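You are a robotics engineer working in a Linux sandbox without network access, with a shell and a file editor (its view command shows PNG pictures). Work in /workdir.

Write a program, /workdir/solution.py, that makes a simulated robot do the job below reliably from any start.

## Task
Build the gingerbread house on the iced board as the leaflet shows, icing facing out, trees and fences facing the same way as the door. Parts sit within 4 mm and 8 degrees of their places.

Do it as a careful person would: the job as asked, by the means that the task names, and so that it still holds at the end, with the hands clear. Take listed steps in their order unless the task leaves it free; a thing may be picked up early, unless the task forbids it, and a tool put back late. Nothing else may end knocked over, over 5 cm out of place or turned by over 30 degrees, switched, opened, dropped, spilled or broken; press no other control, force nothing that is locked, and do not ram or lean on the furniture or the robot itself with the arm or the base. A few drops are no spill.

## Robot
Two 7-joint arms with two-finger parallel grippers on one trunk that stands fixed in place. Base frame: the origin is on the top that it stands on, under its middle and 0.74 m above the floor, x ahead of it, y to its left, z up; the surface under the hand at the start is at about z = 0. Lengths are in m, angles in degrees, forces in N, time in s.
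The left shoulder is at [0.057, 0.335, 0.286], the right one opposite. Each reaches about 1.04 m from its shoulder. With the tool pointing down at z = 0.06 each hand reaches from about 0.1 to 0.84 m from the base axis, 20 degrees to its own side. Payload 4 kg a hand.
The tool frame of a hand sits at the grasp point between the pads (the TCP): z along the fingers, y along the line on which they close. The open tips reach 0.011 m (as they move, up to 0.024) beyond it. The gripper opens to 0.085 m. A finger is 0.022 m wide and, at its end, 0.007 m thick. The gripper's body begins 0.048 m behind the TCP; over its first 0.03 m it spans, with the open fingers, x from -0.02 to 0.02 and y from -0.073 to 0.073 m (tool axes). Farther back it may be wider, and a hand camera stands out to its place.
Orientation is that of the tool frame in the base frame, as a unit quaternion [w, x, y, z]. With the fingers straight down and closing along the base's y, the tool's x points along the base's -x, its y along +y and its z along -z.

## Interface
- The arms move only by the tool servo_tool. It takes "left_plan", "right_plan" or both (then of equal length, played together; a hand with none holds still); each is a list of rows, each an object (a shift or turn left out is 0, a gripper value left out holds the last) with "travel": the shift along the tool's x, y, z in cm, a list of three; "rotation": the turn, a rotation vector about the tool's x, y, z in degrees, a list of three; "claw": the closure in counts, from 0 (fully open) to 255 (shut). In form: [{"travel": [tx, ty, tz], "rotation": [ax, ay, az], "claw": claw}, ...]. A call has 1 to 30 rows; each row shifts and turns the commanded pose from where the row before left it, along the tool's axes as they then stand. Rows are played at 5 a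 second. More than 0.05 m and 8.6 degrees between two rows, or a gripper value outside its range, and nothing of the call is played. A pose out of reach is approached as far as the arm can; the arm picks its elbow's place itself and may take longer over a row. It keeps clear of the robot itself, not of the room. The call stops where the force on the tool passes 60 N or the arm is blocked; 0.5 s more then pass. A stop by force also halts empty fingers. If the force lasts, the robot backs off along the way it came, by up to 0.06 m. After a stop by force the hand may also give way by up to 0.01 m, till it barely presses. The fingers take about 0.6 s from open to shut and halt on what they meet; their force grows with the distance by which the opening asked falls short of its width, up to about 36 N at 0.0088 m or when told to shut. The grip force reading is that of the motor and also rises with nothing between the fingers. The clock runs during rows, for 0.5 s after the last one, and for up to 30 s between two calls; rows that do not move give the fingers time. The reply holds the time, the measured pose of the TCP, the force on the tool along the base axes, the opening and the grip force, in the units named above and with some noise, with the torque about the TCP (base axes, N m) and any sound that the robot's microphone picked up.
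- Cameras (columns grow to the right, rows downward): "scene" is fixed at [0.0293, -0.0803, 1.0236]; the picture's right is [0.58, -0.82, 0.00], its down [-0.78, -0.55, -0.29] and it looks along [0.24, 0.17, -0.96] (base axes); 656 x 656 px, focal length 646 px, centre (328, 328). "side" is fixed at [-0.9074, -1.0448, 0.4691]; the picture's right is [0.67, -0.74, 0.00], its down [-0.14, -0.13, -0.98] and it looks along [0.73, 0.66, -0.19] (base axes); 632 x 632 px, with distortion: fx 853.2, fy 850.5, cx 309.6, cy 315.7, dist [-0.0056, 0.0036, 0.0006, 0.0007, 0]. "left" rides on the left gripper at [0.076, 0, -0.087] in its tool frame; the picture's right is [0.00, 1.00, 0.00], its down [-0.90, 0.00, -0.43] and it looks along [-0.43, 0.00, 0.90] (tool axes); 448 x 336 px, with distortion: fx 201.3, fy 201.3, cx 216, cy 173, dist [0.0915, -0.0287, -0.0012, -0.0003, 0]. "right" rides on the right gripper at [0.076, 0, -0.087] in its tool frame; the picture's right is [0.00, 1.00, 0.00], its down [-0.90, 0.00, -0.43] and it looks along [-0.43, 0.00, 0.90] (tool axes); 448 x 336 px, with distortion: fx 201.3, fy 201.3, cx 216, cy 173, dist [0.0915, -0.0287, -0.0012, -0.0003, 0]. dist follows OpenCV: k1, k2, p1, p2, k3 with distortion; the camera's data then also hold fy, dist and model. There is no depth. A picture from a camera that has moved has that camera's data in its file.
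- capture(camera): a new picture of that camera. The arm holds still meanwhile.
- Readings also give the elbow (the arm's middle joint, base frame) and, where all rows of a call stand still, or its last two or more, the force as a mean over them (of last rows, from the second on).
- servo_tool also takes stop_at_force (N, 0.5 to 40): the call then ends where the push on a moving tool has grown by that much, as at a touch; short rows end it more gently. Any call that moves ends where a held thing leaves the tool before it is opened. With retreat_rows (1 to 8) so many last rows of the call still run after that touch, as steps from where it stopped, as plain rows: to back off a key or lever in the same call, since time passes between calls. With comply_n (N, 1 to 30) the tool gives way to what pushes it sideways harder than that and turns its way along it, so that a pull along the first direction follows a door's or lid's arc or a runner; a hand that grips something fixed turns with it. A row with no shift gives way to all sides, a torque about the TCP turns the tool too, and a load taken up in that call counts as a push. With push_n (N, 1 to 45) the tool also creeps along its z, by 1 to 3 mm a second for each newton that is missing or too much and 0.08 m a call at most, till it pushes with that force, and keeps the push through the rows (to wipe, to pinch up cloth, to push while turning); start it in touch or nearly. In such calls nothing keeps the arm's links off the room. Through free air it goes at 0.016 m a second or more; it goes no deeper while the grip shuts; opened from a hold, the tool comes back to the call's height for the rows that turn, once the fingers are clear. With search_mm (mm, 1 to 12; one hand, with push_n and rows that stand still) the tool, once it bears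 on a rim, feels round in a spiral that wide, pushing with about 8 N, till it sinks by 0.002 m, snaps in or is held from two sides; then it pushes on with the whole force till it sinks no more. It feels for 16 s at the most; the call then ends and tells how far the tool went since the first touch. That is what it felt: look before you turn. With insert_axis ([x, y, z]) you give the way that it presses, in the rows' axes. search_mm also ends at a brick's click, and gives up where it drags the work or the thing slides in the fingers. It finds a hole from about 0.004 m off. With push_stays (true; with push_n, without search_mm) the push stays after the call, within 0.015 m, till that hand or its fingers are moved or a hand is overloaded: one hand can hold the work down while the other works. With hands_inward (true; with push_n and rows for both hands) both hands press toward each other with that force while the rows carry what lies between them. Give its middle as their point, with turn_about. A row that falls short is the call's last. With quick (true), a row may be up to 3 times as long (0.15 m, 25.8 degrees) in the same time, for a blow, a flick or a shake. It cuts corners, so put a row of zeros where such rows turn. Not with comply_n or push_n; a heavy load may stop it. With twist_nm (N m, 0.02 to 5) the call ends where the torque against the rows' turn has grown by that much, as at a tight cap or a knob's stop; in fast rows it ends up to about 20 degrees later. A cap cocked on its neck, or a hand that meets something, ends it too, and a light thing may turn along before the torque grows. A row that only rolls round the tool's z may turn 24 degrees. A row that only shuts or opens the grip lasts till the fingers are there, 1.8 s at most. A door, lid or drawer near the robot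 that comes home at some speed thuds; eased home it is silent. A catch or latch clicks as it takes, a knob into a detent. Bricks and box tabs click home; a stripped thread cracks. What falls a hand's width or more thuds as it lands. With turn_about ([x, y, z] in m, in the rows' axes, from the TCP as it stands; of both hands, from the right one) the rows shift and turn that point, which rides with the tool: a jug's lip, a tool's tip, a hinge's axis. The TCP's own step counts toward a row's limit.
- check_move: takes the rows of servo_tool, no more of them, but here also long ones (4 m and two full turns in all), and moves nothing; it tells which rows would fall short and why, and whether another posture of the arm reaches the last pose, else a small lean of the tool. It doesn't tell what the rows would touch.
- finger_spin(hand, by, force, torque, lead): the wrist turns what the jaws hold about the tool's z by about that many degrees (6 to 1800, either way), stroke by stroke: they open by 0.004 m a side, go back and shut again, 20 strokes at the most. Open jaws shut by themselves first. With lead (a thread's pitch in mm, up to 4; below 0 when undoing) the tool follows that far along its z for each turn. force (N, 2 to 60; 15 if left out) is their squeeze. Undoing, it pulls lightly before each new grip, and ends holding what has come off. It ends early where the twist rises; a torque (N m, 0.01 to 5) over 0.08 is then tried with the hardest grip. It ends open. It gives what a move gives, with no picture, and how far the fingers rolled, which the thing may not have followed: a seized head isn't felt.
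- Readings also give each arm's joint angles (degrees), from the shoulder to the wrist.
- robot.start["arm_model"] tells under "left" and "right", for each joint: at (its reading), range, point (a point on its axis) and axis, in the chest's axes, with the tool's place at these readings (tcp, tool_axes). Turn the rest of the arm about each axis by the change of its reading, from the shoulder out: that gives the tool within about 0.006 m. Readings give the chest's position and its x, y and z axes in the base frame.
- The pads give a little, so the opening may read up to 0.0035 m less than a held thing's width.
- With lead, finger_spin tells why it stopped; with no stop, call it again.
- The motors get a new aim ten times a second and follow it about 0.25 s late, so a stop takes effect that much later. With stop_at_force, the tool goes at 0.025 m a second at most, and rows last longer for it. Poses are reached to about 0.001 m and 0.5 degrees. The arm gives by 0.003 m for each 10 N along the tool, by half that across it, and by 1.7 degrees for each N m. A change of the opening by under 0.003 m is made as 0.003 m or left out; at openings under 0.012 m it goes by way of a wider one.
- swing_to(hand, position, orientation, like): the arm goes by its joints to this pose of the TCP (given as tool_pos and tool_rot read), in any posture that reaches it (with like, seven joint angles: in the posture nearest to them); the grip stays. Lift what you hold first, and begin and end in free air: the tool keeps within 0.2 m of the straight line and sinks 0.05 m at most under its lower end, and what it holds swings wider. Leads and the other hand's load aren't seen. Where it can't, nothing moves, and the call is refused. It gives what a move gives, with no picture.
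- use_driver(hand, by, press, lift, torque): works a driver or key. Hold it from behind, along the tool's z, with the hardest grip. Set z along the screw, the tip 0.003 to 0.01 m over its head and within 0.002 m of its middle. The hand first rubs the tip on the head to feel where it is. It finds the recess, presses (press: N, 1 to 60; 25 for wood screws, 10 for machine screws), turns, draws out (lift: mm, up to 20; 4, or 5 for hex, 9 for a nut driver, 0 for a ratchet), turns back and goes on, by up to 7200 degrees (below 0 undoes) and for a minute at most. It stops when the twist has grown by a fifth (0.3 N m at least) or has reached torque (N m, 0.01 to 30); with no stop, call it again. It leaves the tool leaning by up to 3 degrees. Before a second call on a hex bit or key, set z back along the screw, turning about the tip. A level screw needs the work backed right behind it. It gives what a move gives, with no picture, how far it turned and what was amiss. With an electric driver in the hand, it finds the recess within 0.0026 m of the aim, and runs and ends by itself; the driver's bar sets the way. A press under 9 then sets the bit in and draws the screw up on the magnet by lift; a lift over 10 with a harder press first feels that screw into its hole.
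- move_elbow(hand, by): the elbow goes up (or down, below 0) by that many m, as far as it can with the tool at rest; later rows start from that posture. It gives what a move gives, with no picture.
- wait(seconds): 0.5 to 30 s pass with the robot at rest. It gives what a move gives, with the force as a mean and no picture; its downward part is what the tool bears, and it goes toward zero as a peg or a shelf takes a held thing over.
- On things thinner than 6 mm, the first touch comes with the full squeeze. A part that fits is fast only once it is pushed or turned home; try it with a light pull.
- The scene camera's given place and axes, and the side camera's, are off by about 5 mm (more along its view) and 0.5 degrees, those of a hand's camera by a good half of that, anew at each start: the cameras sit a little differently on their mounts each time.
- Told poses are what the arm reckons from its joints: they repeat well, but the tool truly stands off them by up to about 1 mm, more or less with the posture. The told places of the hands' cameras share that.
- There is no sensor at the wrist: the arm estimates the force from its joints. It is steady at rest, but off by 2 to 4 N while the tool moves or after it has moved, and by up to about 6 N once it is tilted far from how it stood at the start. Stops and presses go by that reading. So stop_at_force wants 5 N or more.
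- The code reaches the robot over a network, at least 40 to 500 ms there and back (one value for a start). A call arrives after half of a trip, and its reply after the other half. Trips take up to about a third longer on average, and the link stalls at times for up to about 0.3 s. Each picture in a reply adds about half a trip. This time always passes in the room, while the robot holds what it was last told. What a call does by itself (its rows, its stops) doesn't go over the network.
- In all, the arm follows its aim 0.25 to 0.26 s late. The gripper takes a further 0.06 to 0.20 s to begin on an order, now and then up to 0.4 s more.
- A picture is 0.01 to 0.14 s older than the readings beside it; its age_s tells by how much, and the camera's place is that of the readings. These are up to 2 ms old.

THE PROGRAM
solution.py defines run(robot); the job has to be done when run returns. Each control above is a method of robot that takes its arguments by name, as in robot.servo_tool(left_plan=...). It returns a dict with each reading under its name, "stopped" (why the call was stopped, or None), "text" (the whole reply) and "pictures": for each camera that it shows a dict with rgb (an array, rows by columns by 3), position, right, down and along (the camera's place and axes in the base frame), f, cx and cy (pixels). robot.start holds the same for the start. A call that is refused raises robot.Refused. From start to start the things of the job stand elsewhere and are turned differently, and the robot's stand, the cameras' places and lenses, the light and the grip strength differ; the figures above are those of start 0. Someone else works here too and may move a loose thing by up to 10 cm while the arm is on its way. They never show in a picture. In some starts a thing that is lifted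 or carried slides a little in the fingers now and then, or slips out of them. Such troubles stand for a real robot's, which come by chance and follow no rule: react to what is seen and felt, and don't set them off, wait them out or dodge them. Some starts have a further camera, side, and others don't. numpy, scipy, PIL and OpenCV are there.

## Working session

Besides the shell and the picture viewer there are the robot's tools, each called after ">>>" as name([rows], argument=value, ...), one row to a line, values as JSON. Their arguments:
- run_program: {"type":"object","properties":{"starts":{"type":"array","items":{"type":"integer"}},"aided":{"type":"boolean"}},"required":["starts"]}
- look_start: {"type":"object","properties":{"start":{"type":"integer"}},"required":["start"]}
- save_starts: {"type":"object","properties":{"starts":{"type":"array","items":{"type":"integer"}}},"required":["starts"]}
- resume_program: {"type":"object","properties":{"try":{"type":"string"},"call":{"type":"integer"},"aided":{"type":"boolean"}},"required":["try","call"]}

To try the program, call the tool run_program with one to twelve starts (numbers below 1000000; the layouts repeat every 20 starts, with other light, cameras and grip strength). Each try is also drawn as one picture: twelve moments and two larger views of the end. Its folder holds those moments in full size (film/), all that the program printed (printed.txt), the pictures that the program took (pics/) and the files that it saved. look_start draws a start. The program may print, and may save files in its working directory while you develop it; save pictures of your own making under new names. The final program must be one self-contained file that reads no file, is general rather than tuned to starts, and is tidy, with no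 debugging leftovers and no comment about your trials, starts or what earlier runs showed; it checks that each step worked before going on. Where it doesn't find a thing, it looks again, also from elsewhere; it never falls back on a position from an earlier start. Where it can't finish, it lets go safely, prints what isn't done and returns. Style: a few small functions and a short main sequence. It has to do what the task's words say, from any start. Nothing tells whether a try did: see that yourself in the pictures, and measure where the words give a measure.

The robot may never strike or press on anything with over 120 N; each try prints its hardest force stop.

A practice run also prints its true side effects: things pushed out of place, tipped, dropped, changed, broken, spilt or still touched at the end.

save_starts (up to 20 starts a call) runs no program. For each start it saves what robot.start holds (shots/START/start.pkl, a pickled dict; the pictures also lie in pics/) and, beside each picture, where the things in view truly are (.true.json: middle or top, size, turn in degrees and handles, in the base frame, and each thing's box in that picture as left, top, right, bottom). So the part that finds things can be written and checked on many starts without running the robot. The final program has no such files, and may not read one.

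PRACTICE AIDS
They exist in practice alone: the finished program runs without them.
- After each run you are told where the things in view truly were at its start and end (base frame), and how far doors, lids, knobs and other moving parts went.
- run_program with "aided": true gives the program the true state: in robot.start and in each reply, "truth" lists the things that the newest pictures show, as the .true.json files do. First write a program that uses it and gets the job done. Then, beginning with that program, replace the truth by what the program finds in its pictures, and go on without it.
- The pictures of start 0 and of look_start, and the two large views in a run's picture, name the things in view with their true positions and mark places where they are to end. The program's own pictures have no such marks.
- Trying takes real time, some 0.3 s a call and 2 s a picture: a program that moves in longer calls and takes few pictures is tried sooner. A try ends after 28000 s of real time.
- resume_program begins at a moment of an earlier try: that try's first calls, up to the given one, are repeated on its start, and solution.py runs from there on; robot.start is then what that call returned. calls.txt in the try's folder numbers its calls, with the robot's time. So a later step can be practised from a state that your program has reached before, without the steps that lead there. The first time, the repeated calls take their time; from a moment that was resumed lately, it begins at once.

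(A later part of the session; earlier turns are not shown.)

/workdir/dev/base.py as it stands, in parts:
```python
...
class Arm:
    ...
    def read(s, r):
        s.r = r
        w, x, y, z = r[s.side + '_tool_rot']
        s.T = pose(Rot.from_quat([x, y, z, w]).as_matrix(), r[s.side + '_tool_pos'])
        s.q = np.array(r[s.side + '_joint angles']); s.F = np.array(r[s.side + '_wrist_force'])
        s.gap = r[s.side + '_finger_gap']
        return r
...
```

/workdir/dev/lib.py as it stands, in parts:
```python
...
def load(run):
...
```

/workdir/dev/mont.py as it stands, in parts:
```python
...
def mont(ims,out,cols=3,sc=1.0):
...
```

```bash
cd /workdir/dev; cat p6_work.py dbg.py
```

```text
# ---------------------------------------------------------------- the work

SEARCH = [(0, 0), (0, 0), (0, 1.1), (0, -1.1), (1, 0), (-1, 0), (1, 1.5), (-1, -1.5), (-1, 1.5), (1, -1.5)]
STICK_SEARCH = [(0, 0), (0, 0)] + [(s * x, s * y) for x, y in ((1.3, 0), (0, 1.1), (2.6, 0), (1.3, 1.1), (1.3, -1.1), (3.9, 0)) for s in (1, -1)]


def choose(site, step):
    """The loose piece that suits a step, after a close look at it."""
    seat = (site.room.board.pose @ step.seat)[:3, 3]
    for piece in sorted((p for p in site.room.loose if p.shape is step.part), key=lambda p: norm(p.middle - seat)):
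        if not piece.shape.flat:
            site.refit(piece, site.close_view(piece.middle, 0.24, 0, 12), 0.5)
            return piece
        if site.shows_door(piece) == step.door:
            return piece
    raise Trouble(f"no {step.name} is to be found")


def reach_for(site, step, piece):
    """Bring a hand over a piece in a way that suits the step, and tell that way."""
    for plan in islice(plans(site.arms, step, piece), 20):
        say("  plan", plan.arm.side, "cost %.1f" % plan.cost, "tilt %.0f" % tilt_of(piece.pose @ inv(plan.held)), show(plan.held), plan.q_pick.round(), plan.q_entry.round())  # DEV
        plan.arm.clear_the_way()
        plan.arm.fingers(opening(plan.width, True))
        if plan.arm.travel(shift(z=plan.hover) @ piece.pose @ inv(plan.held), plan.q_pick):
            return plan
    raise Trouble(f"no hand can take the {piece.shape.name}")


def take(site, step, piece):
    """Pick a piece up in a way that suits the step, and tell that way."""
    plan = reach_for(site, step, piece)
    arm, above = plan.arm, shift(z=plan.hover)
    site.refit(piece, arm.look(), [0, 1, 0, 0, 0, 1] if piece.shape.flat else 0.8)
    grasp = piece.pose @ inv(plan.held)
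    arm.move(above @ grasp, grasp, stop_at_force=9)
    state(arm, "around")  # DEV
    if piece.shape is LOLLIPOP:
        arm.fingers(plan.width - (9 if plan.width < 0.03 else 3) * MM)
    else:
        arm.pinch(plan.width, 3.5 if piece.shape.flat else 2.2)
    state(arm, "shut")  # DEV
    if not arm.holding() or abs(arm.gap - plan.width) > 2 * MM:
        raise Trouble(f"the fingers missed the {piece.shape.name}")
    arm.load, arm.source = Body(piece.shape, plan.held), (piece.pose, plan.q_pick)
    site.room.loose.remove(piece)
    arm.move(above @ grasp, step=0.008)
    state(arm, "lifted")  # DEV
    return plan


def let_go(arm):
    """Open the fingers a little and draw them back along themselves."""
    piece, arm.load = Body(arm.load.shape, arm.tool @ arm.load.pose), None
    arm.fingers(opening(arm.gap, False))
    depth = reach_of_tips(arm.gap) - carry(inv(arm.tool) @ piece.pose, piece.shape.skin)[:, 2].min()
    arm.move(arm.aim @ shift(z=-min(depth + 0.012, 0.06)), step=0.012)
    return piece


def lay_down(site, arm, pose, q):
    """Set the load down at a pose away from the board; q: about the joint angles over it."""
    goal = pose @ inv(arm.load.pose)
    above = shift(z=0.04) @ goal
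    if not arm.travel(above, arm.kin.solve(above[None], [q])[0][0]):
        raise Trouble(f"there is no way to lay the {arm.load.shape.name} down")
    arm.glide(shift(z=0.5 * MM) @ goal, stop_at_force=6)
    site.room.loose.append(let_go(arm))


def tool_for(plan, offset):
    """The tool pose that has the load at this offset from its seat."""
    return plan.arm.room.board.pose @ plan.seat @ offset @ inv(plan.arm.load.pose)


def watch(plan):
    """Bring the other hand to where it best sees the load go in."""
    watcher = plan.arm.other
    watcher.fingers(OPEN)
    for doubt, tool, q in lookouts(plan, plan.arm.load):
        if watcher.travel(tool, q):
            say("  watch doubt %.2f" % doubt, (tool @ LENS)[:3, 3] - plan.arm.tool[:3, 3], q.round())  # DEV
            return
    say("  watch doubt 9.99")  # DEV


def check_load(site, plan):
    """Measure how the load sits in the hand; tells how high its foot's higher end is over the seat."""
    arm, load = plan.arm, plan.arm.load
    if not arm.holding():
        raise Trouble(f"the {load.shape.name} has slipped out")
    if load.shape.flat:
        load.pose = plan.held @ motion(twist_of(inv(plan.held) @ load.pose) * [1, 0, 1, 0, 1, 0])
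    pose = site.regard(arm, Body(load.shape, arm.tool @ load.pose), play_in_hand(load))
    load.pose, offset = inv(arm.tool) @ pose, inv(site.room.board.pose @ plan.seat) @ pose
    say("    at", show(offset), "F", arm.reply[arm.side + "_wrist_force"], "grip", arm.grip)  # DEV
    return carry(offset, load.shape.skin[load.shape.skin[:, 2] < MM])[:, 2].max()


def seat_load(site, plan, aside):
    """One go at bringing the load from just over its seat right down into it; tells whether it got there."""
    arm, sunk = plan.arm, plan.arm.load.shape.sunk
    poised, *dip = [tool_for(plan, aside @ T) for T in plan.way.dip]
    arm.settle(poised)
    state(arm, "poised")  # DEV
    ahead = shift(*(arm.aim - poised)[:3, 3])
    arm.glide(*[ahead @ T for T in dip], step=0.002, stop_at_force=7)
    state(arm, "in")  # DEV
    if sunk and check_load(site, plan) > sunk - 1.8 * MM:
        return False
    for _ in range(2):
        seat = site.room.board.pose @ plan.seat
        height = (inv(seat) @ arm.tool @ arm.load.pose)[2, 3]
        arm.glide(shift(*(0.2 * MM - height) * seat[:3, 2]) @ arm.aim, step=0.003, stop_at_force=7)
        state(arm, "seated")  # DEV
        if not sunk or check_load(site, plan) < 2.2 * MM:
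            return True
    return False


def put(site, plan):
    """Carry the load to its seat, watched by the other hand, and leave it there; tells how it then stands."""
    arm, part = plan.arm, plan.arm.load.shape
    if not arm.travel(tool_for(plan, plan.way.approach[0]), plan.q_entry):
        raise Trouble(f"there is no way for the {part.name}")
    state(arm, "entry")  # DEV
    watch(plan)
    check_load(site, plan)
    arm.move(*[tool_for(plan, T) for T in plan.way.approach], stop_at_force=9)
    for x, y in STICK_SEARCH if part is LOLLIPOP else SEARCH:
        check_load(site, plan)
        if seat_load(site, plan, shift(x * MM, y * MM)):
            piece = let_go(arm)
            piece.pose = site.regard(arm, piece, spread(2, 3))
            return piece
        say("  MISSED")  # DEV
        height = (inv(site.room.board.pose @ plan.seat) @ arm.tool @ arm.load.pose)[2, 3]
        arm.move(shift(z=part.sunk + 0.009 - height) @ arm.aim, tool_for(plan, plan.way.approach[-1]), step=0.006)
    raise Trouble(f"the {part.name} does not go into its place")


def sits(site, piece, within=3.2 * MM):
    """Whether a piece stands in the seat of its step."""
    step = piece.step
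    seats = [site.room.board.pose @ step.seat @ turn("z", a) for a in step.turns]
    offset = min((inv(seat) @ piece.pose for seat in seats), key=lambda T: apart(np.eye(4), T)[1])
    distance = norm(carry(offset, step.part.middle) - step.part.middle)
    angle = tilt_of(offset) if step.part is LOLLIPOP else apart(np.eye(4), offset)[1]
    say("  PLACED", step.name, "%.1f mm %.1f deg" % (distance / MM, angle), show(offset))  # DEV
    return distance < within and angle < 6


def carry_out(site, step):
    room, piece = site.room, choose(site, step)
    if not next(plans(site.arms, step, piece), None):
        _, aside = min(islice(detours(site.arms, step, piece), 5), key=lambda found: found[0], default=(0, None))
        if not aside:
            raise Trouble(f"no hand can take the {step.part.name}")
        plan = take(site, aside, piece)
        lay_down(site, plan.arm, room.board.pose @ aside.seat, plan.q_entry)
        piece = choose(site, step)
    for _ in range(3):
        piece = put(site, take(site, step, piece))
        piece.step = step
        if sits(site, piece):
            return room.built.append(piece)
        room.loose.append(piece)
    raise Trouble(f"the {step.name} does not stay in its place")


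def clear_hands(site):
    """Put back what a hand still holds, and take both hands out of the way."""
    for arm in sorted(site.arms, key=lambda arm: arm.load is not None):
        if arm.load and arm.holding():
            arm.glide(shift(z=0.03) @ arm.aim, step=0.01)
            lay_down(site, arm, *arm.source)
        elif arm.load or arm.gap < 0.07:
            arm.load = None
            arm.fingers(opening(arm.gap, False))
            arm.glide(shift(z=0.05) @ arm.aim, step=0.012)
        arm.park()


def straighten(site, piece):
    """Set a leaning piece upright by closing the fingers loosely round it."""
    piece.pose = site.room.board.pose @ piece.step.seat
    plan = reach_for(site, piece.step, piece)
    arm, above = plan.arm, plan.arm.aim
    arm.fingers(0.04)
    site.true_up([arm.look()], site.room.pieces())
    arm.move(piece.pose @ inv(plan.held), stop_at_force=6)
    for gap in (0.02, 0.013, plan.width + 1.3 * MM, 0.03):
        arm.fingers(gap)
        state(arm, "straighten")  # DEV
    arm.move(above)


def steady_gables(site):
    """The walls may have pushed a gable over in its slot."""
    for _ in range(3):
        site.look_over()
        leaning = [piece for piece in site.room.built if piece.shape is GABLE and tilt_of(piece.pose) > 2.2]
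        for piece in leaning:
            straighten(site, piece)
        if not leaning:
            return
    if not all(sits(site, piece, 3.8 * MM) for piece in site.room.built):
        raise Trouble("a gable leans")


def attempt(site, name, action, *arguments):
    """Do something, looking round anew after each trouble; tells whether it is done."""
    for offset in (None, 0.03, -0.03, 0.0):
        try:
            if offset is not None:
                clear_hands(site)
                site.survey(offset)
            action(site, *arguments)
            return True
        except Trouble as trouble:
            print(f"{name}: {trouble}")
            say("TROUBLE", trouble)  # DEV
    return False


def run(robot):
    robot = wrap(robot)  # DEV
    site, steps = Site(robot), leaflet_steps()
    begin(site, steps)  # DEV
    try:
        site.first_survey()
        while steps:
            say("STEP", steps[0].name)  # DEV
            save_state(site)  # DEV
            if steps[0].name == "left roof slab":
                attempt(site, "gables", steady_gables)
            if not attempt(site, steps[0].name, carry_out, steps[0]):
                break
            steps.pop(0)
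            say("  TRUE", audit(site))  # DEV
        amiss = site.look_over() + [piece for piece in site.room.built if not sits(site, piece, 4 * MM)]
        clear_hands(site)
        print("Amiss:", [piece.step.name for piece in amiss])
    except Trouble as trouble:
        print(trouble)
    finally:  # DEV
        dump(site)  # DEV
    print("Not done: " + ", ".join(step.name for step in steps) if steps else "The house is built.")


import pickle, time
np.set_printoptions(precision=2, suppress=True, linewidth=220)
LOG, FITS, STATE = [], [], {"t": 0, "truth": [], "calls": 0}
STOP_AT_TROUBLE = False
def show(T): return '%s ypr %s' % ((T[:3, 3] * 1000).round(1), Rotation.from_matrix(T[:3, :3]).as_euler('ZYX', degrees=True).round(1))
Match.__repr__ = lambda m: "%s %d/%d" % (m.pose is not None and show(m.pose), m.met, m.due)
def say(*a):
    line = ' '.join(map(str, ('%4.0f #%d p%d' % (STATE["t"], STATE["calls"], len(LOG)), *a)))
    open('say.txt', 'a').write(line + '\n')
    if any(k in line for k in ('!!', 'MISSING', 'cpu')): print(line[:110], flush=True)
NAMES = {id(s): n for n, s in list(globals().items()) if isinstance(s, Shape)}
def body(b): return (NAMES.get(id(b.shape)) or [g for g in range(100) if gripper(g) is b.shape][0], b.pose.copy())
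def keep(shot, tag):
    shot.index = len(LOG)
    LOG.append(dict(tag=tag, told=shot.told, png=cv2.imencode('.png', shot.rgb.astype(np.uint8))[1], focal=shot.focal, centre=shot.centre, dist=shot.dist,
                    hands=[body(b) for b in shot.hands], balls=shot.balls, room=[body(b) for b in STATE["site"].room.pieces()] if "site" in STATE else []))
def note_fit(shots, part, guess, pose, room):
    FITS.append(dict(shots=[s.index for s in shots], nudges=[s.nudge for s in shots], part=NAMES[id(part)], guess=guess, pose=pose, board=room.board.pose.copy(), pieces=[body(b) for b in room.pieces()]))
def dump(site):
    cams = dict(scene=site.camera, left=site.arms[0].camera, right=site.arms[1].camera)
    pickle.dump(dict(shots=LOG, fits=FITS, cams={k: (c.mount, c.white) for k, c in cams.items()}, fixed=[body(b) for b in site.room.fixed], board=site.room.board and site.room.board.pose,
                     clutter=site.room.clutter and site.room.clutter.data.astype(np.float32)), open('log.pkl', 'wb'))
    say("cpu %.0f" % time.process_time())
def heard(arm):
    r = arm.reply; STATE["t"] = r["time"]
    lines = [l for l in r["text"].splitlines() if "heard" in l]
    if lines or r["stopped"]: say("  !!", arm.side, r["stopped"], lines)
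import os
RESUME = os.environ.get("RESUME") or None
def unbody(b): return Body(globals()[b[0]], b[1])
def wrap(robot):
    class Spy:
        def __getattr__(self, name):
            f = getattr(robot, name)
            if name not in ("servo_tool", "capture", "swing_to", "wait"): return f
            def call(**k):
                STATE["calls"] += 1
                r = f(**k)
                if "truth" in r: STATE["truth"] = merge(r["truth"], STATE["truth"])
                return r
            return call
    spy = Spy(); spy.start = robot.start
    if RESUME:
        STATE["saved"] = pickle.load(open(RESUME, 'rb')); STATE["calls"] = STATE["saved"]["calls"]
        spy.start = {**STATE["saved"]["start"], **{k: v for k, v in spy.wait(seconds=0.5).items() if k != "pictures"}}
    STATE["start"] = {k: v for k, v in spy.start.items()}; STATE["truth"] = spy.start.get("truth", [])
    return spy
def merge(new, old):
    keep_old = [u for u in old if not any(t["name"] == u["name"] for t in new) or (sum(t["name"] == u["name"] for t in new) < sum(t["name"] == u["name"] for t in old)
                and min(norm(np.subtract(t["centre"], u["centre"])) for t in new if t["name"] == u["name"]) == max(min(norm(np.subtract(t["centre"], v["centre"])) for t in new if t["name"] == u["name"]) for v in old if v["name"] == u["name"]))]
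    return new + keep_old
def save_state(site):
    r = site.room
    pickle.dump(dict(start=STATE["start"], calls=STATE["calls"], claws=[a.claw for a in site.arms], clutter=r.clutter.data.astype(np.float32),
                     cams=[(c.mount, c.white) for c in (site.camera, site.arms[0].camera, site.arms[1].camera)], shares=[b.share for b in r.loose],
                     **{k: [body(b) for b in v] for k, v in dict(loose=r.loose, built=r.built, fixed=r.fixed[1:], two=[r.board, r.unseen]).items()}), open('state%d.pkl' % len(r.built), 'wb'))
def begin(site, steps):
    STATE["site"] = site
    if RESUME:
        def restore():
            d, r = STATE["saved"], site.room
            r.loose, r.built, more, (r.board, r.unseen) = [[unbody(b) for b in d[k]] for k in ("loose", "built", "fixed", "two")]
            r.fixed += more; r.clutter = cKDTree(d["clutter"])
            for b, s in zip(r.loose, d["shares"]): b.share = s
            for c, (m, w) in zip((site.camera, site.arms[0].camera, site.arms[1].camera), d["cams"]): c.mount, c.white = m, w
            for a, c in zip(site.arms, d["claws"]): a.claw = c
            for b, s in zip(r.built, steps): b.step = s
            del steps[:len(r.built)]
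            del steps[LIMIT:]
        site.first_survey = restore
LIMIT = 12
def error(site, piece):
    ts = [t for t in STATE["truth"] if piece.shape.name.split()[-1] in t["name"]]
    if not ts: return ''
    t = min(ts, key=lambda t: norm(piece.middle - t["centre"]))
    return 'err %s tilt %s' % (((piece.middle - t["centre"]) * 1000).round(1), t.get("tilt"))
def state(arm, tag=''):
    r = arm.reply
    say('    [%s] %s F=%s gap=%.1f grip=%.1f' % (tag, show(inv(arm.aim) @ arm.tool), r[arm.side + '_wrist_force'], arm.gap * 1000, arm.grip))
def audit(site):
    ts = STATE["truth"]; b = [t for t in ts if t["name"] == "iced board"]
    if not b: return ''
    B = shift(*b[0]["centre"][:2], 0.018) @ turn("z", b[0]["yaw"]); out = []
    for step in leaflet_steps()[:len(site.room.built)]:
        c = carry(B @ step.seat, step.part.middle)
        t = min([t for t in ts if step.part.name.split()[-1] in t["name"]], key=lambda t: norm(c - t["centre"]))
        out.append('%s%s/%s' % (step.part.name[:2], ((t["centre"] - c) * 1000).round().astype(int), t["tilt"]))
    return ' '.join(out)
```

```bash
cd /workdir/runs; ls 022_start12; awk '/STEP lollipop/{f=1} f' 022_start12/say.txt | cut -c1-260 | head -90
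```

```text
calls.txt
film
film.png
log.pkl
pics
printed.txt
say.txt
solution.py
state0.pkl
state1.pkl
state2.pkl
state3.pkl
state4.pkl
state5.pkl
state6.pkl
state7.pkl
state8.pkl
state9.pkl
 869 #450 p117 STEP lollipop
 884 #457 p118   refit lollipop [ 0.1 -0.3 -0.1] ypr [ 0.  -0.   0.8] 39/66 err [ 1.8 -0.4  0.6] tilt 82
 884 #457 p118   plan right cost 4.0 tilt 30 [ -6.2 -33.4  16. ] ypr [163.8 -60.  104.1] [ 44.  44. -28. 113.  -6.  45. 131.] [ -4.  48. -26. 100.  -2.  56. 134.]
 923 #462 p119   refit lollipop [-0.3 -0.3 -0.2] ypr [ 0.   0.  -0.3] 66/66 err [ 1.6 -0.6  0.9] tilt 82
 925 #463 p119     [around] [-0.4  0.7 -0.1] ypr [0.1 0.  0.3] F=[0.5, 1.7, 1.1] gap=80.5 grip=0.0
 926 #464 p119     [shut] [-0.3  0.5 -0. ] ypr [0.1 0.  0.3] F=[0.6, 1.3, 1.6] gap=67.5 grip=4.6
 928 #465 p119   !! right stopped in row 5 (right hand): the held thing left the tool; the commanded pose is now the measured one []
 928 #465 p119 TROUBLE the right arm was stopped: stopped in row 5 (right hand): the held thing left the tool; the commanded pose is now the measured one
 929 #466 p119   !! left stopped in row 1 (right hand): the held thing left the tool; the commanded pose is now the measured one []
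1031 #512 p134 board [290.6 115.2  19.2] ypr [-84.8  -0.1   0.1] 2361/4144
1031 #512 p134   found fence [231.9 -80.    6.3] ypr [-100.3   -0.     0. ] 255/284 err [ 0.9 -1.   0.3] tilt 0
1031 #512 p134   found fence [ 214.7 -178.1    6. ] ypr [79.9  0.  -0. ] 158/177 err [ 0.7 -1.1  0. ] tilt 0
1031 #512 p134   found lollipop [156.1 -73.1   4.5] ypr [30.  82.  -0.6] 348/362 err [ 1.  -1.1  1.2] tilt 82
1043 #515 p135   refit lollipop [-0.2  0.5  0.6] ypr [-0.  -0.  -0.1] 62/66 err [ 1.2 -0.4  1.6] tilt 82
1043 #515 p135   plan right cost 5.1 tilt 22 [-4.2 33.4 15.3] ypr [-159.4  -66.7 -109. ] [  98.   38.   25.  119.    1.   42. -135.] [  57.   52.   48.   97.  -33.   71. -147.]
1091 #520 p136   refit lollipop [-0.2  0.6 -0.6] ypr [-0.  -0.   0.2] 65/66 err [ 0.3 -0.6  1.5] tilt 82
1094 #521 p136   !! right stopped in row 2 (right hand): the force on the tool changed by as much as was asked; the commanded pose now lies on the row's line, as far along as the tool got []
1094 #521 p136 TROUBLE the right arm was stopped: stopped in row 2 (right hand): the force on the tool changed by as much as was asked; the commanded pose now lies on the row's line, as far along as the tool got
1180 #564 p151 board [290.7 115.2  19.4] ypr [-84.8  -0.1   0.1] 2550/4264
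1180 #564 p151   found fence [232.3 -80.2   6.2] ypr [-100.4   -0.    -0. ] 273/305 err [ 1.3 -1.2  0.2] tilt 0
1180 #564 p151   found fence [ 214.8 -178.6    6.2] ypr [79.9 -0.   0. ] 193/218 err [ 0.8 -1.6  0.2] tilt 0
1180 #564 p151   found lollipop [156.3 -73.1   4.1] ypr [30.  82.  -0.6] 358/369 err [ 1.2 -1.1  0.8] tilt 82
1195 #567 p152   refit lollipop [-0.3 -0.   0. ] ypr [-0. -0. -0.] 61/66 err [ 1.1 -1.1  1.1] tilt 82
1195 #567 p152   plan right cost 4.1 tilt 10 [-1.8 33.4 14.9] ypr [-141.   -77.2 -128.3] [  77.   30.    6.  127.    9.   30. -140.] [  58.   44.   45.  110.  -35.   53. -144.]
1241 #571 p153   refit lollipop [-0.1  0.8 -0.5] ypr [-0. -0.  0.] 65/66 err [ 0.3 -0.7  1. ] tilt 82
1244 #572 p153   !! right stopped in row 2 (right hand): the force on the tool changed by as much as was asked; the commanded pose now lies on the row's line, as far along as the tool got []
1244 #572 p153 TROUBLE the right arm was stopped: stopped in row 2 (right hand): the force on the tool changed by as much as was asked; the commanded pose now lies on the row's line, as far along as the tool got
1330 #615 p168 board [290.7 115.1  19.4] ypr [-84.8  -0.    0.1] 2483/4232
1330 #615 p168   found fence [232.2 -80.3   6.2] ypr [-100.3   -0.    -0. ] 273/299 err [ 1.2 -1.2  0.2] tilt 0
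1330 #615 p168   found fence [ 214.7 -178.7    6. ] ypr [79.9 -0.   0. ] 137/151 err [ 0.7 -1.7  0. ] tilt 0
1330 #615 p168   found lollipop [156.2 -73.1   4.3] ypr [30.  82.  -0.5] 350/369 err [ 1.1 -1.   1.1] tilt 82
1345 #618 p169   refit lollipop [-0.2  0.2  0.1] ypr [ 0.  -0.  -0.1] 61/66 err [ 1.  -0.7  1.3] tilt 82
1345 #618 p169   plan right cost 5.7 tilt 22 [-4.3 33.4 15.5] ypr [-159.4  -66.7 -109. ] [  98.   38.   25.  119.    1.   42. -135.] [  57.   52.   48.   97.  -33.   71. -147.]
1392 #622 p170   refit lollipop [-0.3  0.3 -0.3] ypr [-0. -0.  0.] 64/66 err [ 0.6 -0.8  1.4] tilt 82
1394 #623 p170   !! right stopped in row 2 (right hand): the force on the tool changed by as much as was asked; the commanded pose now lies on the row's line, as far along as the tool got []
1394 #623 p170 TROUBLE the right arm was stopped: stopped in row 2 (right hand): the force on the tool changed by as much as was asked; the commanded pose now lies on the row's line, as far along as the tool got
1425 #635 p173   board [-1.   0.5 -0.1] ypr [ 0.1 -0.   0. ] [('184/184', '[ 0.1  0.  -0.6] ypr [-0.  -0.1 -0. ]'), ('233/233', '[ 0.4 -1.2 -0.7] ypr [ 0.   0.1 -0. ]'), ('214/214', '[ 0.4 -0.4 -0.5] ypr [-0.1 -0.1  0. ]')]
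1425 #635 p173   over gable [0.4 1.5 0.5] ypr [ 0.  -0.1  1.2] 24/25 err [ 1.7 -0.5  0.6] tilt 0
1425 #635 p173   over gable [0.2 0.1 0.1] ypr [0.1 0.1 0.2] 24/26 err [0.5 0.5 0.8] tilt 0
1425 #635 p173   over wall [0. 0. 0.] ypr [-0.  0.  0.] 0/0 err [1.  0.6 1.2] tilt 0
1425 #635 p173   over wall [ 0.4 -1.1 -0.7] ypr [-0.2  0.3 -3.1] 25/69 err [ 0.9  2.  -1.8] tilt 0
1425 #635 p173   over roof slab [ 0.1 -0.4  0.2] ypr [ 0.1  0.3 -1.5] 97/168 err [ 1.  -0.1  1.1] tilt 40
1425 #635 p173   over roof slab [-0.1  0.3  0.1] ypr [-0.3 -0.  -0.9] 108/168 err [1.3 0.  0.8] tilt 40
1425 #635 p173   over chimney [ 0.3 -0.4  1.4] ypr [-1.2  0.4  0.7] 75/132 err [0.7 0.5 1.6] tilt 0
1425 #635 p173   over tree [-0.6  0.6 -0.3] ypr [0.5 0.2 0.4] 153/192 err [ 1.5 -0.1 -0.8] tilt 0
1425 #635 p173   over tree [ 0.7 -0.3 -0.2] ypr [ 0.1 -0.6 -0.3] 89/107 err [ 1.3  0.2 -0.1] tilt 0
1425 #635 p173   PLACED door gable 0.7 mm 1.0 deg [-0.   1.6 -0. ] ypr [-0.2 -0.1  1. ]
1425 #635 p173   PLACED window gable 0.2 mm 0.9 deg [ 0.1  1.1 -0. ] ypr [ 0.  -0.1  0.9]
1425 #635 p173   PLACED left wall 0.3 mm 0.4 deg [ 0.3  0.  -0.2] ypr [-0.  -0.2 -0.3]
1425 #635 p173   PLACED right wall 2.8 mm 0.5 deg [ 0.7  1.4 -2.4] ypr [-0.1  0.1  0.4]
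1425 #635 p173   PLACED left roof slab 1.2 mm 1.9 deg [-0.3 -1.4  0.4] ypr [-0.7 -0.2 -1.8]
1425 #635 p173   PLACED right roof slab 1.5 mm 0.8 deg [-0.5  1.5  0.1] ypr [-0.6  0.2  0.5]
1425 #635 p173   PLACED chimney 0.1 mm 1.2 deg [-0.3 -0.2 -0.1] ypr [ 0.6  0.9 -0.5]
1425 #635 p173   PLACED left tree 1.8 mm 0.8 deg [-0.   0.5 -1.8] ypr [-0.2  0.6  0.4]
1425 #635 p173   PLACED right tree 1.2 mm 0.5 deg [-0.2  0.2 -1.1] ypr [ 0.3 -0.3  0.3]
1436 #639 p173 cpu 446
```

```bash
cd /workdir/runs; awk '/STEP lollipop/{f=1} /STEP left fence/{f=0} f' 022_start1/say.txt | cut -c1-220 | head -90
```

```text
 979 #452 p117 STEP lollipop
1001 #461 p118   refit lollipop [-0.1 -0.5 -0.1] ypr [ 0.   0.  -0.1] 66/66 err [0.5 0.6 0.7] tilt 82
1001 #461 p118   plan right cost 1.3 tilt 10 [-57.4   0.   13.1] ypr [180. -88.   0.] [  28.   34.   36.  122.  -23.   40. -135.] [ 76.  35.   2. 111.   3.  24. -16.]
1052 #466 p119   refit lollipop [-0.4 -0.5  0.2] ypr [0.  0.  0.2] 66/66 err [0.2 0.8 1.1] tilt 82
1055 #467 p119     [around] [ 0.3 -0.6 -0.1] ypr [0.1 0.2 0.2] F=[0.1, -0.7, -0.6] gap=38.0 grip=0.0
1057 #468 p119     [shut] [ 0.6 -0.5 -0. ] ypr [0.1 0.1 0.1] F=[-0.1, -0.8, -0.4] gap=21.6 grip=35.7
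1059 #469 p119     [lifted] [-0.2 -0.3 -0.2] ypr [0.1 0.1 0.1] F=[1.2, -0.2, -3.2] gap=21.6 grip=35.9
1098 #484 p120   refit lollipop [-0.1 -0.3 -1.4] ypr [-0.   0.  -0.5] 66/66 err [-0.6 -0.1  0.6] tilt 82
1098 #484 p120   plan left cost 9.1 tilt 44 [31.4 -0.  61.3] ypr [-180.  -38. -180.] [-28.  53. -44. 142. -27.  15. 139.] [ 99.  32.   8. 123.  92.  24.  44.]
1117 #489 p121   refit lollipop [-0.5  0.3 -0.2] ypr [ 0.   0.  -0.4] 66/66 err [-0.9  0.5  1.1] tilt 82
1120 #490 p121     [around] [0.9 0.5 0.4] ypr [ 0.1  0.  -0.3] F=[0.2, -0.9, 2.4] gap=37.6 grip=0.0
1122 #491 p121     [shut] [ 0.1 -0.5  0.1] ypr [ 0.1 -0.1 -0.2] F=[0.1, -0.8, 2.2] gap=22.0 grip=30.1
1124 #492 p121     [lifted] [ 0.2 -0.4 -0.1] ypr [ 0.1 -0.1 -0.2] F=[-0.3, -1.2, 1.9] gap=22.0 grip=30.0
1136 #495 p121     [entry] [-0.2  0.2  0. ] ypr [-0.1  0.1 -0.1] F=[2.2, -1.6, 2.6] gap=22.0 grip=30.5
1151 #498 p121   watch doubt 1.07 [ 0.02 -0.16  0.11] [ -69.   41.  -60.  134.  -21.   50. -117.]
1151 #500 p123   board [ 0.4 -0.9  0. ] ypr [-0. -0. -0.] [('143/143', '[ 0.  -0.   0.1] ypr [-0.  0. -0.]'), ('60/60', '[ 1.5  0.4 -0.4] ypr [ 0.1 -0.   0. ]')]
1151 #500 p123   regard lollipop [ 0.5 -0.3  1. ] ypr [ 0.   0.  -0.5] 70/91 err [-0.2  0.6  1.3] tilt 0
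1151 #500 p123     at [ 1.   0.9 41. ] ypr [ 0.1  0.1 -0.5] F [2.2, -1.6, 2.6] grip 30.5
1154 #503 p125   board [0.2 0.1 0. ] ypr [-0.1 -0.  -0. ] [('120/120', '[-0.1 -0.   0. ] ypr [-0. -0. -0.]'), ('44/44', '[ 1.4  0.4 -0.3] ypr [ 0.1 -0.1  0. ]')]
1154 #503 p125   regard lollipop [-1.2 -0.4  0.2] ypr [ 0.   0.7 -0.2] 72/91 err [-0.   1.   1.2] tilt 1
1154 #503 p125     at [-0.9  0.  17.9] ypr [ 0.4  0.5 -0.4] F [2.0, -2.3, 2.0] grip 29.6
1159 #507 p125     [poised] [-0.1  0.5  0.3] ypr [-0.  -0.1 -0.1] F=[1.4, -3.1, 1.8] gap=22.0 grip=30.2
1161 #508 p125   !! left stopped in row 4 (left hand): the force on the tool changed by as much as was asked; the commanded pose now lies on the row's line, as far along as the tool got []
1161 #508 p125     [in] [0. 0. 0.] ypr [-0.  0.  0.] F=[1.3, -2.7, 1.5] gap=21.6 grip=40.5
1161 #510 p127   board [ 0.1 -0.   0. ] ypr [-0. -0. -0.] [('111/111', '[-0.1 -0.1  0. ] ypr [ 0.  -0.  -0.1]'), ('42/42', '[ 1.3  0.3 -0.3] ypr [ 0.1 -0.1  0. ]')]
1161 #510 p127   regard lollipop [-0.3 -0.  -0.2] ypr [ 0.   0.2 -0.1] 70/80 err [-0.5  1.5  1.3] tilt 1
1161 #510 p127     at [ 0.9  0.9 12. ] ypr [ 0.2 -0.2 -0.1] F [1.3, -2.7, 1.5] grip 40.5
1161 #510 p127   MISSED
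1164 #513 p129   board [0.1 0.3 0. ] ypr [ 0. -0. -0.] [('114/114', '[-0.1 -0.1  0.1] ypr [ 0. -0. -0.]'), ('43/43', '[ 1.2  0.  -0.3] ypr [ 0.1 -0.1  0.1]')]
1164 #513 p129   regard lollipop [0.1 0.5 0.1] ypr [0.  0.4 0.4] 73/91 err [-0.6  0.7  1.4] tilt 1
1164 #513 p129     at [-1.7 -0.3 18.1] ypr [-0.   0.9  0.4] F [1.2, -2.9, 2.5] grip 40.4
1169 #516 p129     [poised] [-0.  -0.5 -0.3] ypr [ 0.1  0.7 -0.1] F=[1.5, -1.4, 1.2] gap=21.6 grip=39.7
1170 #517 p129   !! left stopped in row 3 (left hand): the force on the tool changed by as much as was asked; the commanded pose now lies on the row's line, as far along as the tool got []
1170 #517 p129     [in] [-0.  0.  0.] ypr [-0.  0.  0.] F=[1.8, -1.7, 1.2] gap=21.6 grip=40.4
1170 #519 p131   board [ 0.1 -0.1  0. ] ypr [-0. -0. -0.] [('111/111', '[-0.2 -0.1  0.3] ypr [ 0.  -0.  -0.1]'), ('43/43', '[ 1.1  0.1 -0.4] ypr [ 0.1 -0.1  0. ]')]
1170 #519 p131   regard lollipop [-0.2 -0.3 -0.3] ypr [ 0.  -0.1 -0. ] 72/79 err [-0.3  1.1  1.3] tilt 0
1170 #519 p131     at [ 0.8 -0.8 12. ] ypr [ 0.   0.1 -0.2] F [1.8, -1.7, 1.2] grip 40.4
1170 #519 p131   MISSED
1173 #522 p133   board [-0.1 -0.3  0. ] ypr [ 0. -0. -0.] [('117/117', '[-0.1 -0.1  0. ] ypr [ 0. -0. -0.]'), ('44/44', '[ 1.3  0.3 -0.4] ypr [ 0.1 -0.1  0. ]')]
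1173 #522 p133   regard lollipop [-0.1 -0.   0. ] ypr [-0.   0.1 -0.1] 74/91 err [-1.   0.7  0.9] tilt 1
1173 #522 p133     at [-0.8  0.3 17.6] ypr [-0.1  0.6  0.1] F [2.2, -1.4, 1.1] grip 40.5
1179 #526 p133     [poised] [ 0.2  0.2 -0.2] ypr [ 0.1  0.6 -0. ] F=[2.0, -1.6, 1.8] gap=21.6 grip=40.3
1181 #527 p133   !! left stopped in row 4 (left hand): the force on the tool changed by as much as was asked; the commanded pose now lies on the row's line, as far along as the tool got []
1181 #527 p133     [in] [ 0. -0. -0.] ypr [ 0.  0. -0.] F=[2.3, -2.3, 2.2] gap=21.6 grip=39.8
1181 #529 p135   board [0.1 0.3 0. ] ypr [-0. -0. -0.] [('108/108', '[-0.2 -0.   0.4] ypr [ 0. -0.  0.]'), ('42/42', '[ 1.2  0.1 -0.4] ypr [ 0.1 -0.1  0. ]')]
1181 #529 p135   regard lollipop [-0.7 -0.1  0.1] ypr [-0.   0.7  0. ] 64/80 err [-0.3  1.7  1.3] tilt 1
1181 #529 p135     at [ 1.3 -0.3 11.9] ypr [ 0.1  0.9 -0.1] F [2.3, -2.3, 2.2] grip 39.8
1181 #529 p135   MISSED
1183 #532 p137   board [ 0.1 -0.   0. ] ypr [-0. -0. -0.] [('115/115', '[-0.2 -0.1  0.2] ypr [ 0.  0. -0.]'), ('45/45', '[ 1.1  0.  -0.4] ypr [ 0.1 -0.1  0. ]')]
1183 #532 p137   regard lollipop [0.6 0.1 0.1] ypr [-0.  -0.4  0.5] 76/94 err [-0.8  1.6  0.9] tilt 1
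1183 #532 p137     at [-0.4  0.6 17.5] ypr [-0.  -0.4  0.8] F [2.6, -1.5, 2.8] grip 40.0
1189 #536 p137     [poised] [ 0.   0.2 -0.5] ypr [ 0.3 -0.1 -0.3] F=[3.2, -3.1, 2.0] gap=21.6 grip=40.1
1191 #537 p137     [in] [ 0.1 -0.3  0.2] ypr [ 0.3 -0.1 -0.3] F=[2.6, -2.4, 2.0] gap=21.6 grip=39.7
1191 #539 p139   board [-0.1 -0.3  0. ] ypr [ 0. -0.  0.] [('112/112', '[-0.2 -0.1  0.3] ypr [ 0. -0. -0.]'), ('43/43', '[ 1.3  0.3 -0.4] ypr [ 0.1 -0.1  0. ]')]
1191 #539 p139   regard lollipop [-0.3 -0.1  0. ] ypr [-0.  -0.  -0.5] 58/72 err [-0.6  0.9  1.1] tilt 0
1191 #539 p139     at [-1.  -0.1  7.7] ypr [-0.  -0.1 -0.1] F [2.6, -2.4, 2.0] grip 39.7
1193 #540 p139     [seated] [ 0.6  0.1 -0. ] ypr [ 0.3 -0.1 -0.3] F=[2.4, -2.8, 3.2] gap=21.6 grip=39.5
1193 #542 p141   board [-0.2  0.1 -0. ] ypr [0. 0. 0.] [('108/109', '[-0.1 -0.   0. ] ypr [0. 0. 0.]'), ('42/42', '[ 1.5  0.2 -0.4] ypr [ 0.1 -0.1  0. ]')]
1193 #542 p141   regard lollipop [-0.1 -0.1  0.3] ypr [ 0.1 -0.1 -0.1] 45/55 err [-0.8  1.6  1.8] tilt 0
1193 #542 p141     at [-1.5 -0.1  0.4] ypr [ 0.  -0.2 -0.2] F [2.4, -2.8, 3.2] grip 39.5
1197 #546 p143   board [-0.1  0.   0. ] ypr [ 0.1  0.  -0. ] [('166/166', '[-0.  -0.1  0.1] ypr [ 0.   0.1 -0.1]'), ('59/59', '[ 1.4  0.2 -0.5] ypr [ 0.1 -0.1  0.1]')]
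1197 #546 p143   regard lollipop [ 0.9  0.2 -0.3] ypr [-0.   0.2  0.1] 79/87 err [0.  0.9 1.5] tilt 0
1197 #546 p143   PLACED lollipop 0.6 mm 0.1 deg [-0.6  0.   0.1] ypr [-0.1  0.1 -0.1]
1197 #546 p143   TRUE ga[0 0 1]/0 ga[0 0 1]/0 wa[0 0 0]/0 wa[1 0 0]/0 ro[0 1 0]/40 ro[ 0 -1  0]/40 ch[0 1 0]/0 tr[-1  0  0]/0 tr[0 1 0]/0 lo[-1  1  0]/0
```

```bash
cd /workdir/runs/022_start12; ls pics | tail -62 | tr '\n' ' '; sed -n '455,470p;515,523p' calls.txt | cut -c1-330; cat /workdir/dev/lib.py /workdir/dev/sim.py /workdir/dev/mont.py
```

```text
597_left.json 597_left.png 601_right.json 601_right.png 606_right.json 606_right.png 608_right.json 608_right.png 610_right.json 610_right.png 612_right.json 612_right.png 614_right.json 614_right.png 616_right.json 616_right.png 618_scene.json 618_scene.png 621_right.json 621_right.png 625_right.json 625_right.png 636_left.json 636_left.png 638_left.json 638_left.png 642_left.json 642_left.png 644_left.json 644_left.png 646_left.json 646_left.png 648_left.json 648_left.png 650_left.json 650_left.png 654_right.json 654_right.png 658_right.json 658_right.png 661_right.json 661_right.png 663_right.json 663_right.png 665_right.json 665_right.png 667_right.json 667_right.png 669_right.json 669_right.png 671_scene.json 671_scene.png 674_right.json 674_right.png 678_right.json 678_right.png 686_left.json 686_left.png 690_left.json 690_left.png 692_left.json 692_left.png 455 883.5 s swing_to
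456 884.4 s servo_tool
457 884.5 s capture
458 915.6 s servo_tool
459 916.6 s servo_tool
460 920.5 s swing_to
461 922.9 s servo_tool
462 923.0 s capture
463 925.4 s servo_tool
464 926.5 s servo_tool
465 928.4 s servo_tool
466 929.0 s servo_tool
467 930.7 s servo_tool
468 932.1 s swing_to
469 933.2 s servo_tool
470 934.9 s servo_tool
515 1043.3 s capture
516 1074.4 s servo_tool
517 1075.8 s servo_tool
518 1089.2 s swing_to
519 1091.2 s servo_tool
520 1091.3 s capture
521 1093.7 s servo_tool
522 1094.7 s servo_tool
523 1096.4 s servo_tool
import pickle,json,time,sys,glob
exec(''.join(open('/workdir/dev/'+f).read() for f in ('p1_geom.py','p2_see.py','p3_arm.py','p5_plan.py')))
from mont import mont
np.set_printoptions(precision=2,suppress=True,linewidth=200)
def heard(a): pass
def keep(s,t): return s
def show(T): return '%s ypr %s'%(T[:3,3]*1000,Rotation.from_matrix(T[:3,:3]).as_euler('ZYX',degrees=True))
def draw(shot,items,sc=3,crop=None,mask=None):
    im=cv2.resize(shot.rgb.astype(np.uint8),None,fx=sc,fy=sc,interpolation=cv2.INTER_CUBIC)
    for shape,T in items:
        p=shot.pixels(shape.rim(carry(inv(T),shot.pose[:3,3]))[0],T)
        for q in (p+.5)*sc-.5: cv2.circle(im,tuple(int(round(a*4)) for a in q),3,(0,255,255),-1,cv2.LINE_AA,2)
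    if mask is not None:
        m=cv2.resize(mask,None,fx=sc,fy=sc,interpolation=cv2.INTER_NEAREST); im[cv2.Canny(m*255,50,100)>0]=(255,0,255)
    if crop:
        c=(shot.pixels(items[0][0].middle,items[0][1])*sc).astype(int); c=np.clip(c,crop,np.array(im.shape[1::-1])-crop); im=im[c[1]-crop:c[1]+crop,c[0]-crop:c[0]+crop]
    return im
def truth(i):
    seen={}
    for f in glob.glob(f'/workdir/shots/{i%20}/pics/*.true.json'):
        for t in json.load(open(f))['things']: seen[(t['name'],tuple(t['centre']))]=t
    return list(seen.values())
PARTS={'door gable':GABLE,'window gable':GABLE,'gingerbread wall':WALL,'biscuit tree':TREE,'biscuit fence':FENCE,'roof slab':SLAB,'biscuit chimney':CHIMNEY,'red lollipop':LOLLIPOP}
def truth_pose(t):
    p=PARTS[t['name']]; yaw=t['yaw']+(90 if p is SLAB else 0)
    if p is LOLLIPOP: return shift(*t['centre'][:2])@turn('z',yaw+LOLLI_YAW)@shift(*-carry(p.rest,p.middle)*[1,1,0])@p.rest
    return shift(*t['centre'][:2])@turn('z',yaw)@p.rest
LOLLI_YAW=270
class Fake:
    def __init__(s,i): s.start=pickle.load(open(f'/workdir/shots/{i}/start.pkl','rb'))
def truth_room(i):
    room=Room(); rb=Fake(i); arms=[Arm(rb,s,room) for s in ('left','right')]; arms[0].other,arms[1].other=arms[::-1]
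    pts=[np.array([[5,5,5.]])]
    for t in truth(i):
        if t['name']=='gingerbread leaflet':
            leaf=shift(*t['centre'][:2])@turn('z',t['yaw']+90)@shift(x=-.0965)
            room.fixed+=[Body(LEAFLET,leaf),Body(WINDOW_WALL,leaf)]; room.unseen=Body(UNSEEN,leaf)
        elif t['name']=='iced board': room.board=Body(BOARD,shift(*t['centre'][:2],.018)@turn('z',t['yaw']))
        elif t['name'] in PARTS:
            b=Body(PARTS[t['name']],truth_pose(t)); b.door=t['name']=='door gable'; room.loose.append(b)
        else:
            sz=np.array(t['size'])+[.012,.012,.012]; g=np.stack(np.meshgrid(*[np.arange(-a/2,a/2,d) for a,d in zip(sz,(.006,.006,.012))]),-1).reshape(-1,3)
            pts.append(carry(shift(*t['centre'])@turn('z',t['yaw']),g))
    if not room.unseen:
        leaf=shift(room.board.pose[0,3]+.14,room.board.pose[1,3]); room.fixed+=[Body(LEAFLET,leaf),Body(WINDOW_WALL,leaf)]; room.unseen=Body(UNSEEN,leaf)
    room.clutter=cKDTree(np.concatenate(pts))
    return room,arms
exec(open('/workdir/dev/p4_site.py').read())
def say(*a): print(*a)
def unbody(b): return Body(gripper(b[0]) if isinstance(b[0],int) else globals()[b[0]],b[1])
def load(run):
    D=pickle.load(open(glob.glob(f'/workdir/runs/{run}/log.pkl')[0],'rb')); cams={}
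    for k,(m,w) in D['cams'].items(): cams[k]=Camera(spread(3,.4)); cams[k].mount,cams[k].white=m,w
    S=[]
    for d in D['shots']:
        P=d['told']; s=Shot(dict(right=P[:3,0],down=P[:3,1],along=P[:3,2],position=P[:3,3],rgb=cv2.imdecode(d['png'],1),f=d['focal'][0],fy=d['focal'][1],cx=d['centre'][0],cy=d['centre'][1],dist=d['dist']),cams[d['tag']],[unbody(b) for b in d['hands']],d['balls'])
        s.room=[unbody(b) for b in d['room']]; s.tag=d['tag']; S.append(s)
    for f in D['fits']:
        for k,n in zip(f['shots'],f['nudges']): S[k].nudge=n
        f['part']=globals()[f['part']]; f['pieces']=[unbody(b) for b in f['pieces']]; f['S']=[S[k] for k in f['shots']]
    return D,S
def fitpics(f,sc=4,crop=300,mask=True):
    return [draw(s,[(f['part'],f['pose']),(BOARD,f['board'])],sc,crop,s.hiding(f['part'],f['pose'],f['pieces']) if mask else None) for s in f['S']]
def log_room(run,p):
    D,S=load(run); i=int(run.split('start')[1]); room=Room(); rb=Fake(i%20); arms=[Arm(rb,s,room) for s in ('left','right')]; arms[0].other,arms[1].other=arms[::-1]
    room.fixed=[unbody(b) for b in D['fixed']]; room.post=room.fixed[0]; room.unseen=Body(UNSEEN,room.fixed[1].pose); room.board=Body(BOARD,D['board']); room.clutter=cKDTree(D['clutter'])
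    for b in S[p-1].room: (room.built if abs(carry(inv(room.board.pose),b.middle)[:2]).max()<.1 else room.loose).append(b)
    return room,arms,D,S
"""Kinematic rehearsal: real planning code, teleporting arms, true room."""
exec(open('/workdir/dev/lib.py').read())
exec(open('/workdir/dev/p6_work.py').read())
import os
V=os.environ.get('V'); NOTES=[]
def say(*a):
    if V: print(*a)
    s=' '.join(map(str,a)); NOTES.append(s)
def state(*a): pass
def error(*a): return ''
class Refused(Exception): pass
Fake.Refused=Refused
def glide(self,*goals,step=0.04,**o):
    last=self.aim
    for g in goals:
        way=self.follow(self.q,between(last,g,int(max(apart(last,g)[0]/.03,apart(last,g)[1]/8))+1))
        if way is None: say('OUT-OF-REACH',self.side); break
        self.q=way[-1]; last=g
    self.tool=self.aim=goals[-1]
def swing(self,goal,q): self.tool=self.aim=goal; self.q=q
def fingers(self,gap): self.gap=gap
def pinch(self,w,f): self.gap=w
Arm.glide,Arm.swing,Arm.fingers,Arm.pinch=glide,swing,fingers,pinch
Arm.holding=lambda s:True; Arm.look=lambda s:True
class SimSite(Site):
    def __init__(s,i):
        s.room,s.arms=truth_room(i); s.robot=s.arms[0].robot
        for a in s.arms: a.reply={a.side+'_wrist_force':0}
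    def refit(s,*a): pass
    def regard(s,worker,piece,sigma): return piece.pose
    def shows_door(s,piece):
        for way in np.sign(piece.pose[0,1])*np.array([1,-1]):
            heading=np.degrees(np.arctan2(way*piece.pose[1,1],way*piece.pose[0,1]))
            s.close_view(piece.middle,0.24,heading,42,(15,-15,40,-40),(1,0.7))
            if way>0: return piece.door
        return piece.door
_take=take
def take(site,step,piece):
    if piece.shape is LOLLIPOP:
        Arm.fingers=lambda s,g: setattr(s,'gap',.022 if abs(g-13*MM)<1e-6 and abs(s.gap-.038)<1e-6 else (.068 if abs(g-65*MM)<1e-6 else g))
    return _take(site,step,piece)
def rehearse(i,only=None):
    site=SimSite(i); room=site.room; out='%2d'%i; t0=time.time()
    for a in site.arms: a.move(frame(a.tool[:3,:3],(min(a.tool[0,3],.36),a.tool[1,3],.29)))
    for a in site.arms: a.park()
    for k,step in enumerate(leaflet_steps()):
        NOTES.clear(); o=' %s:'%step.part.name[:2]; t=time.time()
        try:
            if only and k not in only: raise Trouble('-')
            carry_out(site,step)
            pl=[n.split() for n in NOTES if n.startswith('  plan')]; w=[n.split() for n in NOTES if 'watch doubt' in n][-1]
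            o+='%s%s'%(pl[-1][1][0],pl[-1][3])+('x%d'%len(pl) if len(pl)>1 else '')+'/'+w[2][:3]+('!' if float(w[2])>1.6 else '')
        except Trouble as e:
            o+='-' if str(e)=='-' else '<<%s x%d>>'%(e,len([n for n in NOTES if n.startswith('  plan')]))
            if not any(a.load for a in site.arms):
                seat=(room.board.pose@step.seat)[:3,3]
                room.loose.remove(min([p for p in room.loose if p.shape is step.part and getattr(p,'door',False)==step.door],key=lambda p:norm(p.middle-seat)))
            for a in site.arms: a.load=None
            room.built.append(Body(step.part,room.board.pose@step.seat))
        if any('OUT-OF' in n for n in NOTES): o+='(reach)'
        if time.time()-t>20: o+='(%.0fs)'%(time.time()-t)
        out+=o
    print(out,'%.0fs'%(time.time()-t0),flush=True)
    return site
if __name__=='__main__':
    for a in sys.argv[1:]:
        i,_,only=a.partition(':'); rehearse(int(i),only and [int(k) for k in only.split(',')])
import pickle,cv2,numpy as np,sys
def mont(ims,out,cols=3,sc=1.0):
    ims=[cv2.resize(np.ascontiguousarray(i[:,:,::-1]),None,fx=sc,fy=sc,interpolation=cv2.INTER_CUBIC) for i in ims]
    h=max(i.shape[0] for i in ims); w=max(i.shape[1] for i in ims)
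    rows=(len(ims)+cols-1)//cols
    M=np.zeros((rows*h,cols*w,3),np.uint8)
    for k,i in enumerate(ims):
        M[k//cols*h:k//cols*h+i.shape[0],k%cols*w:k%cols*w+i.shape[1]]=i
    cv2.imwrite(out,M)
```

```bash
cd /workdir/dev; cat > t30.py <<'E'
exec(open('lib.py').read())
D,S=load('022_start12')
mont([S[k].rgb.astype(np.uint8) for k in (117,118,134,135)],'/workdir/v/a.png',2,1.6)
E
python t30.py
```

```text
(no output)
```

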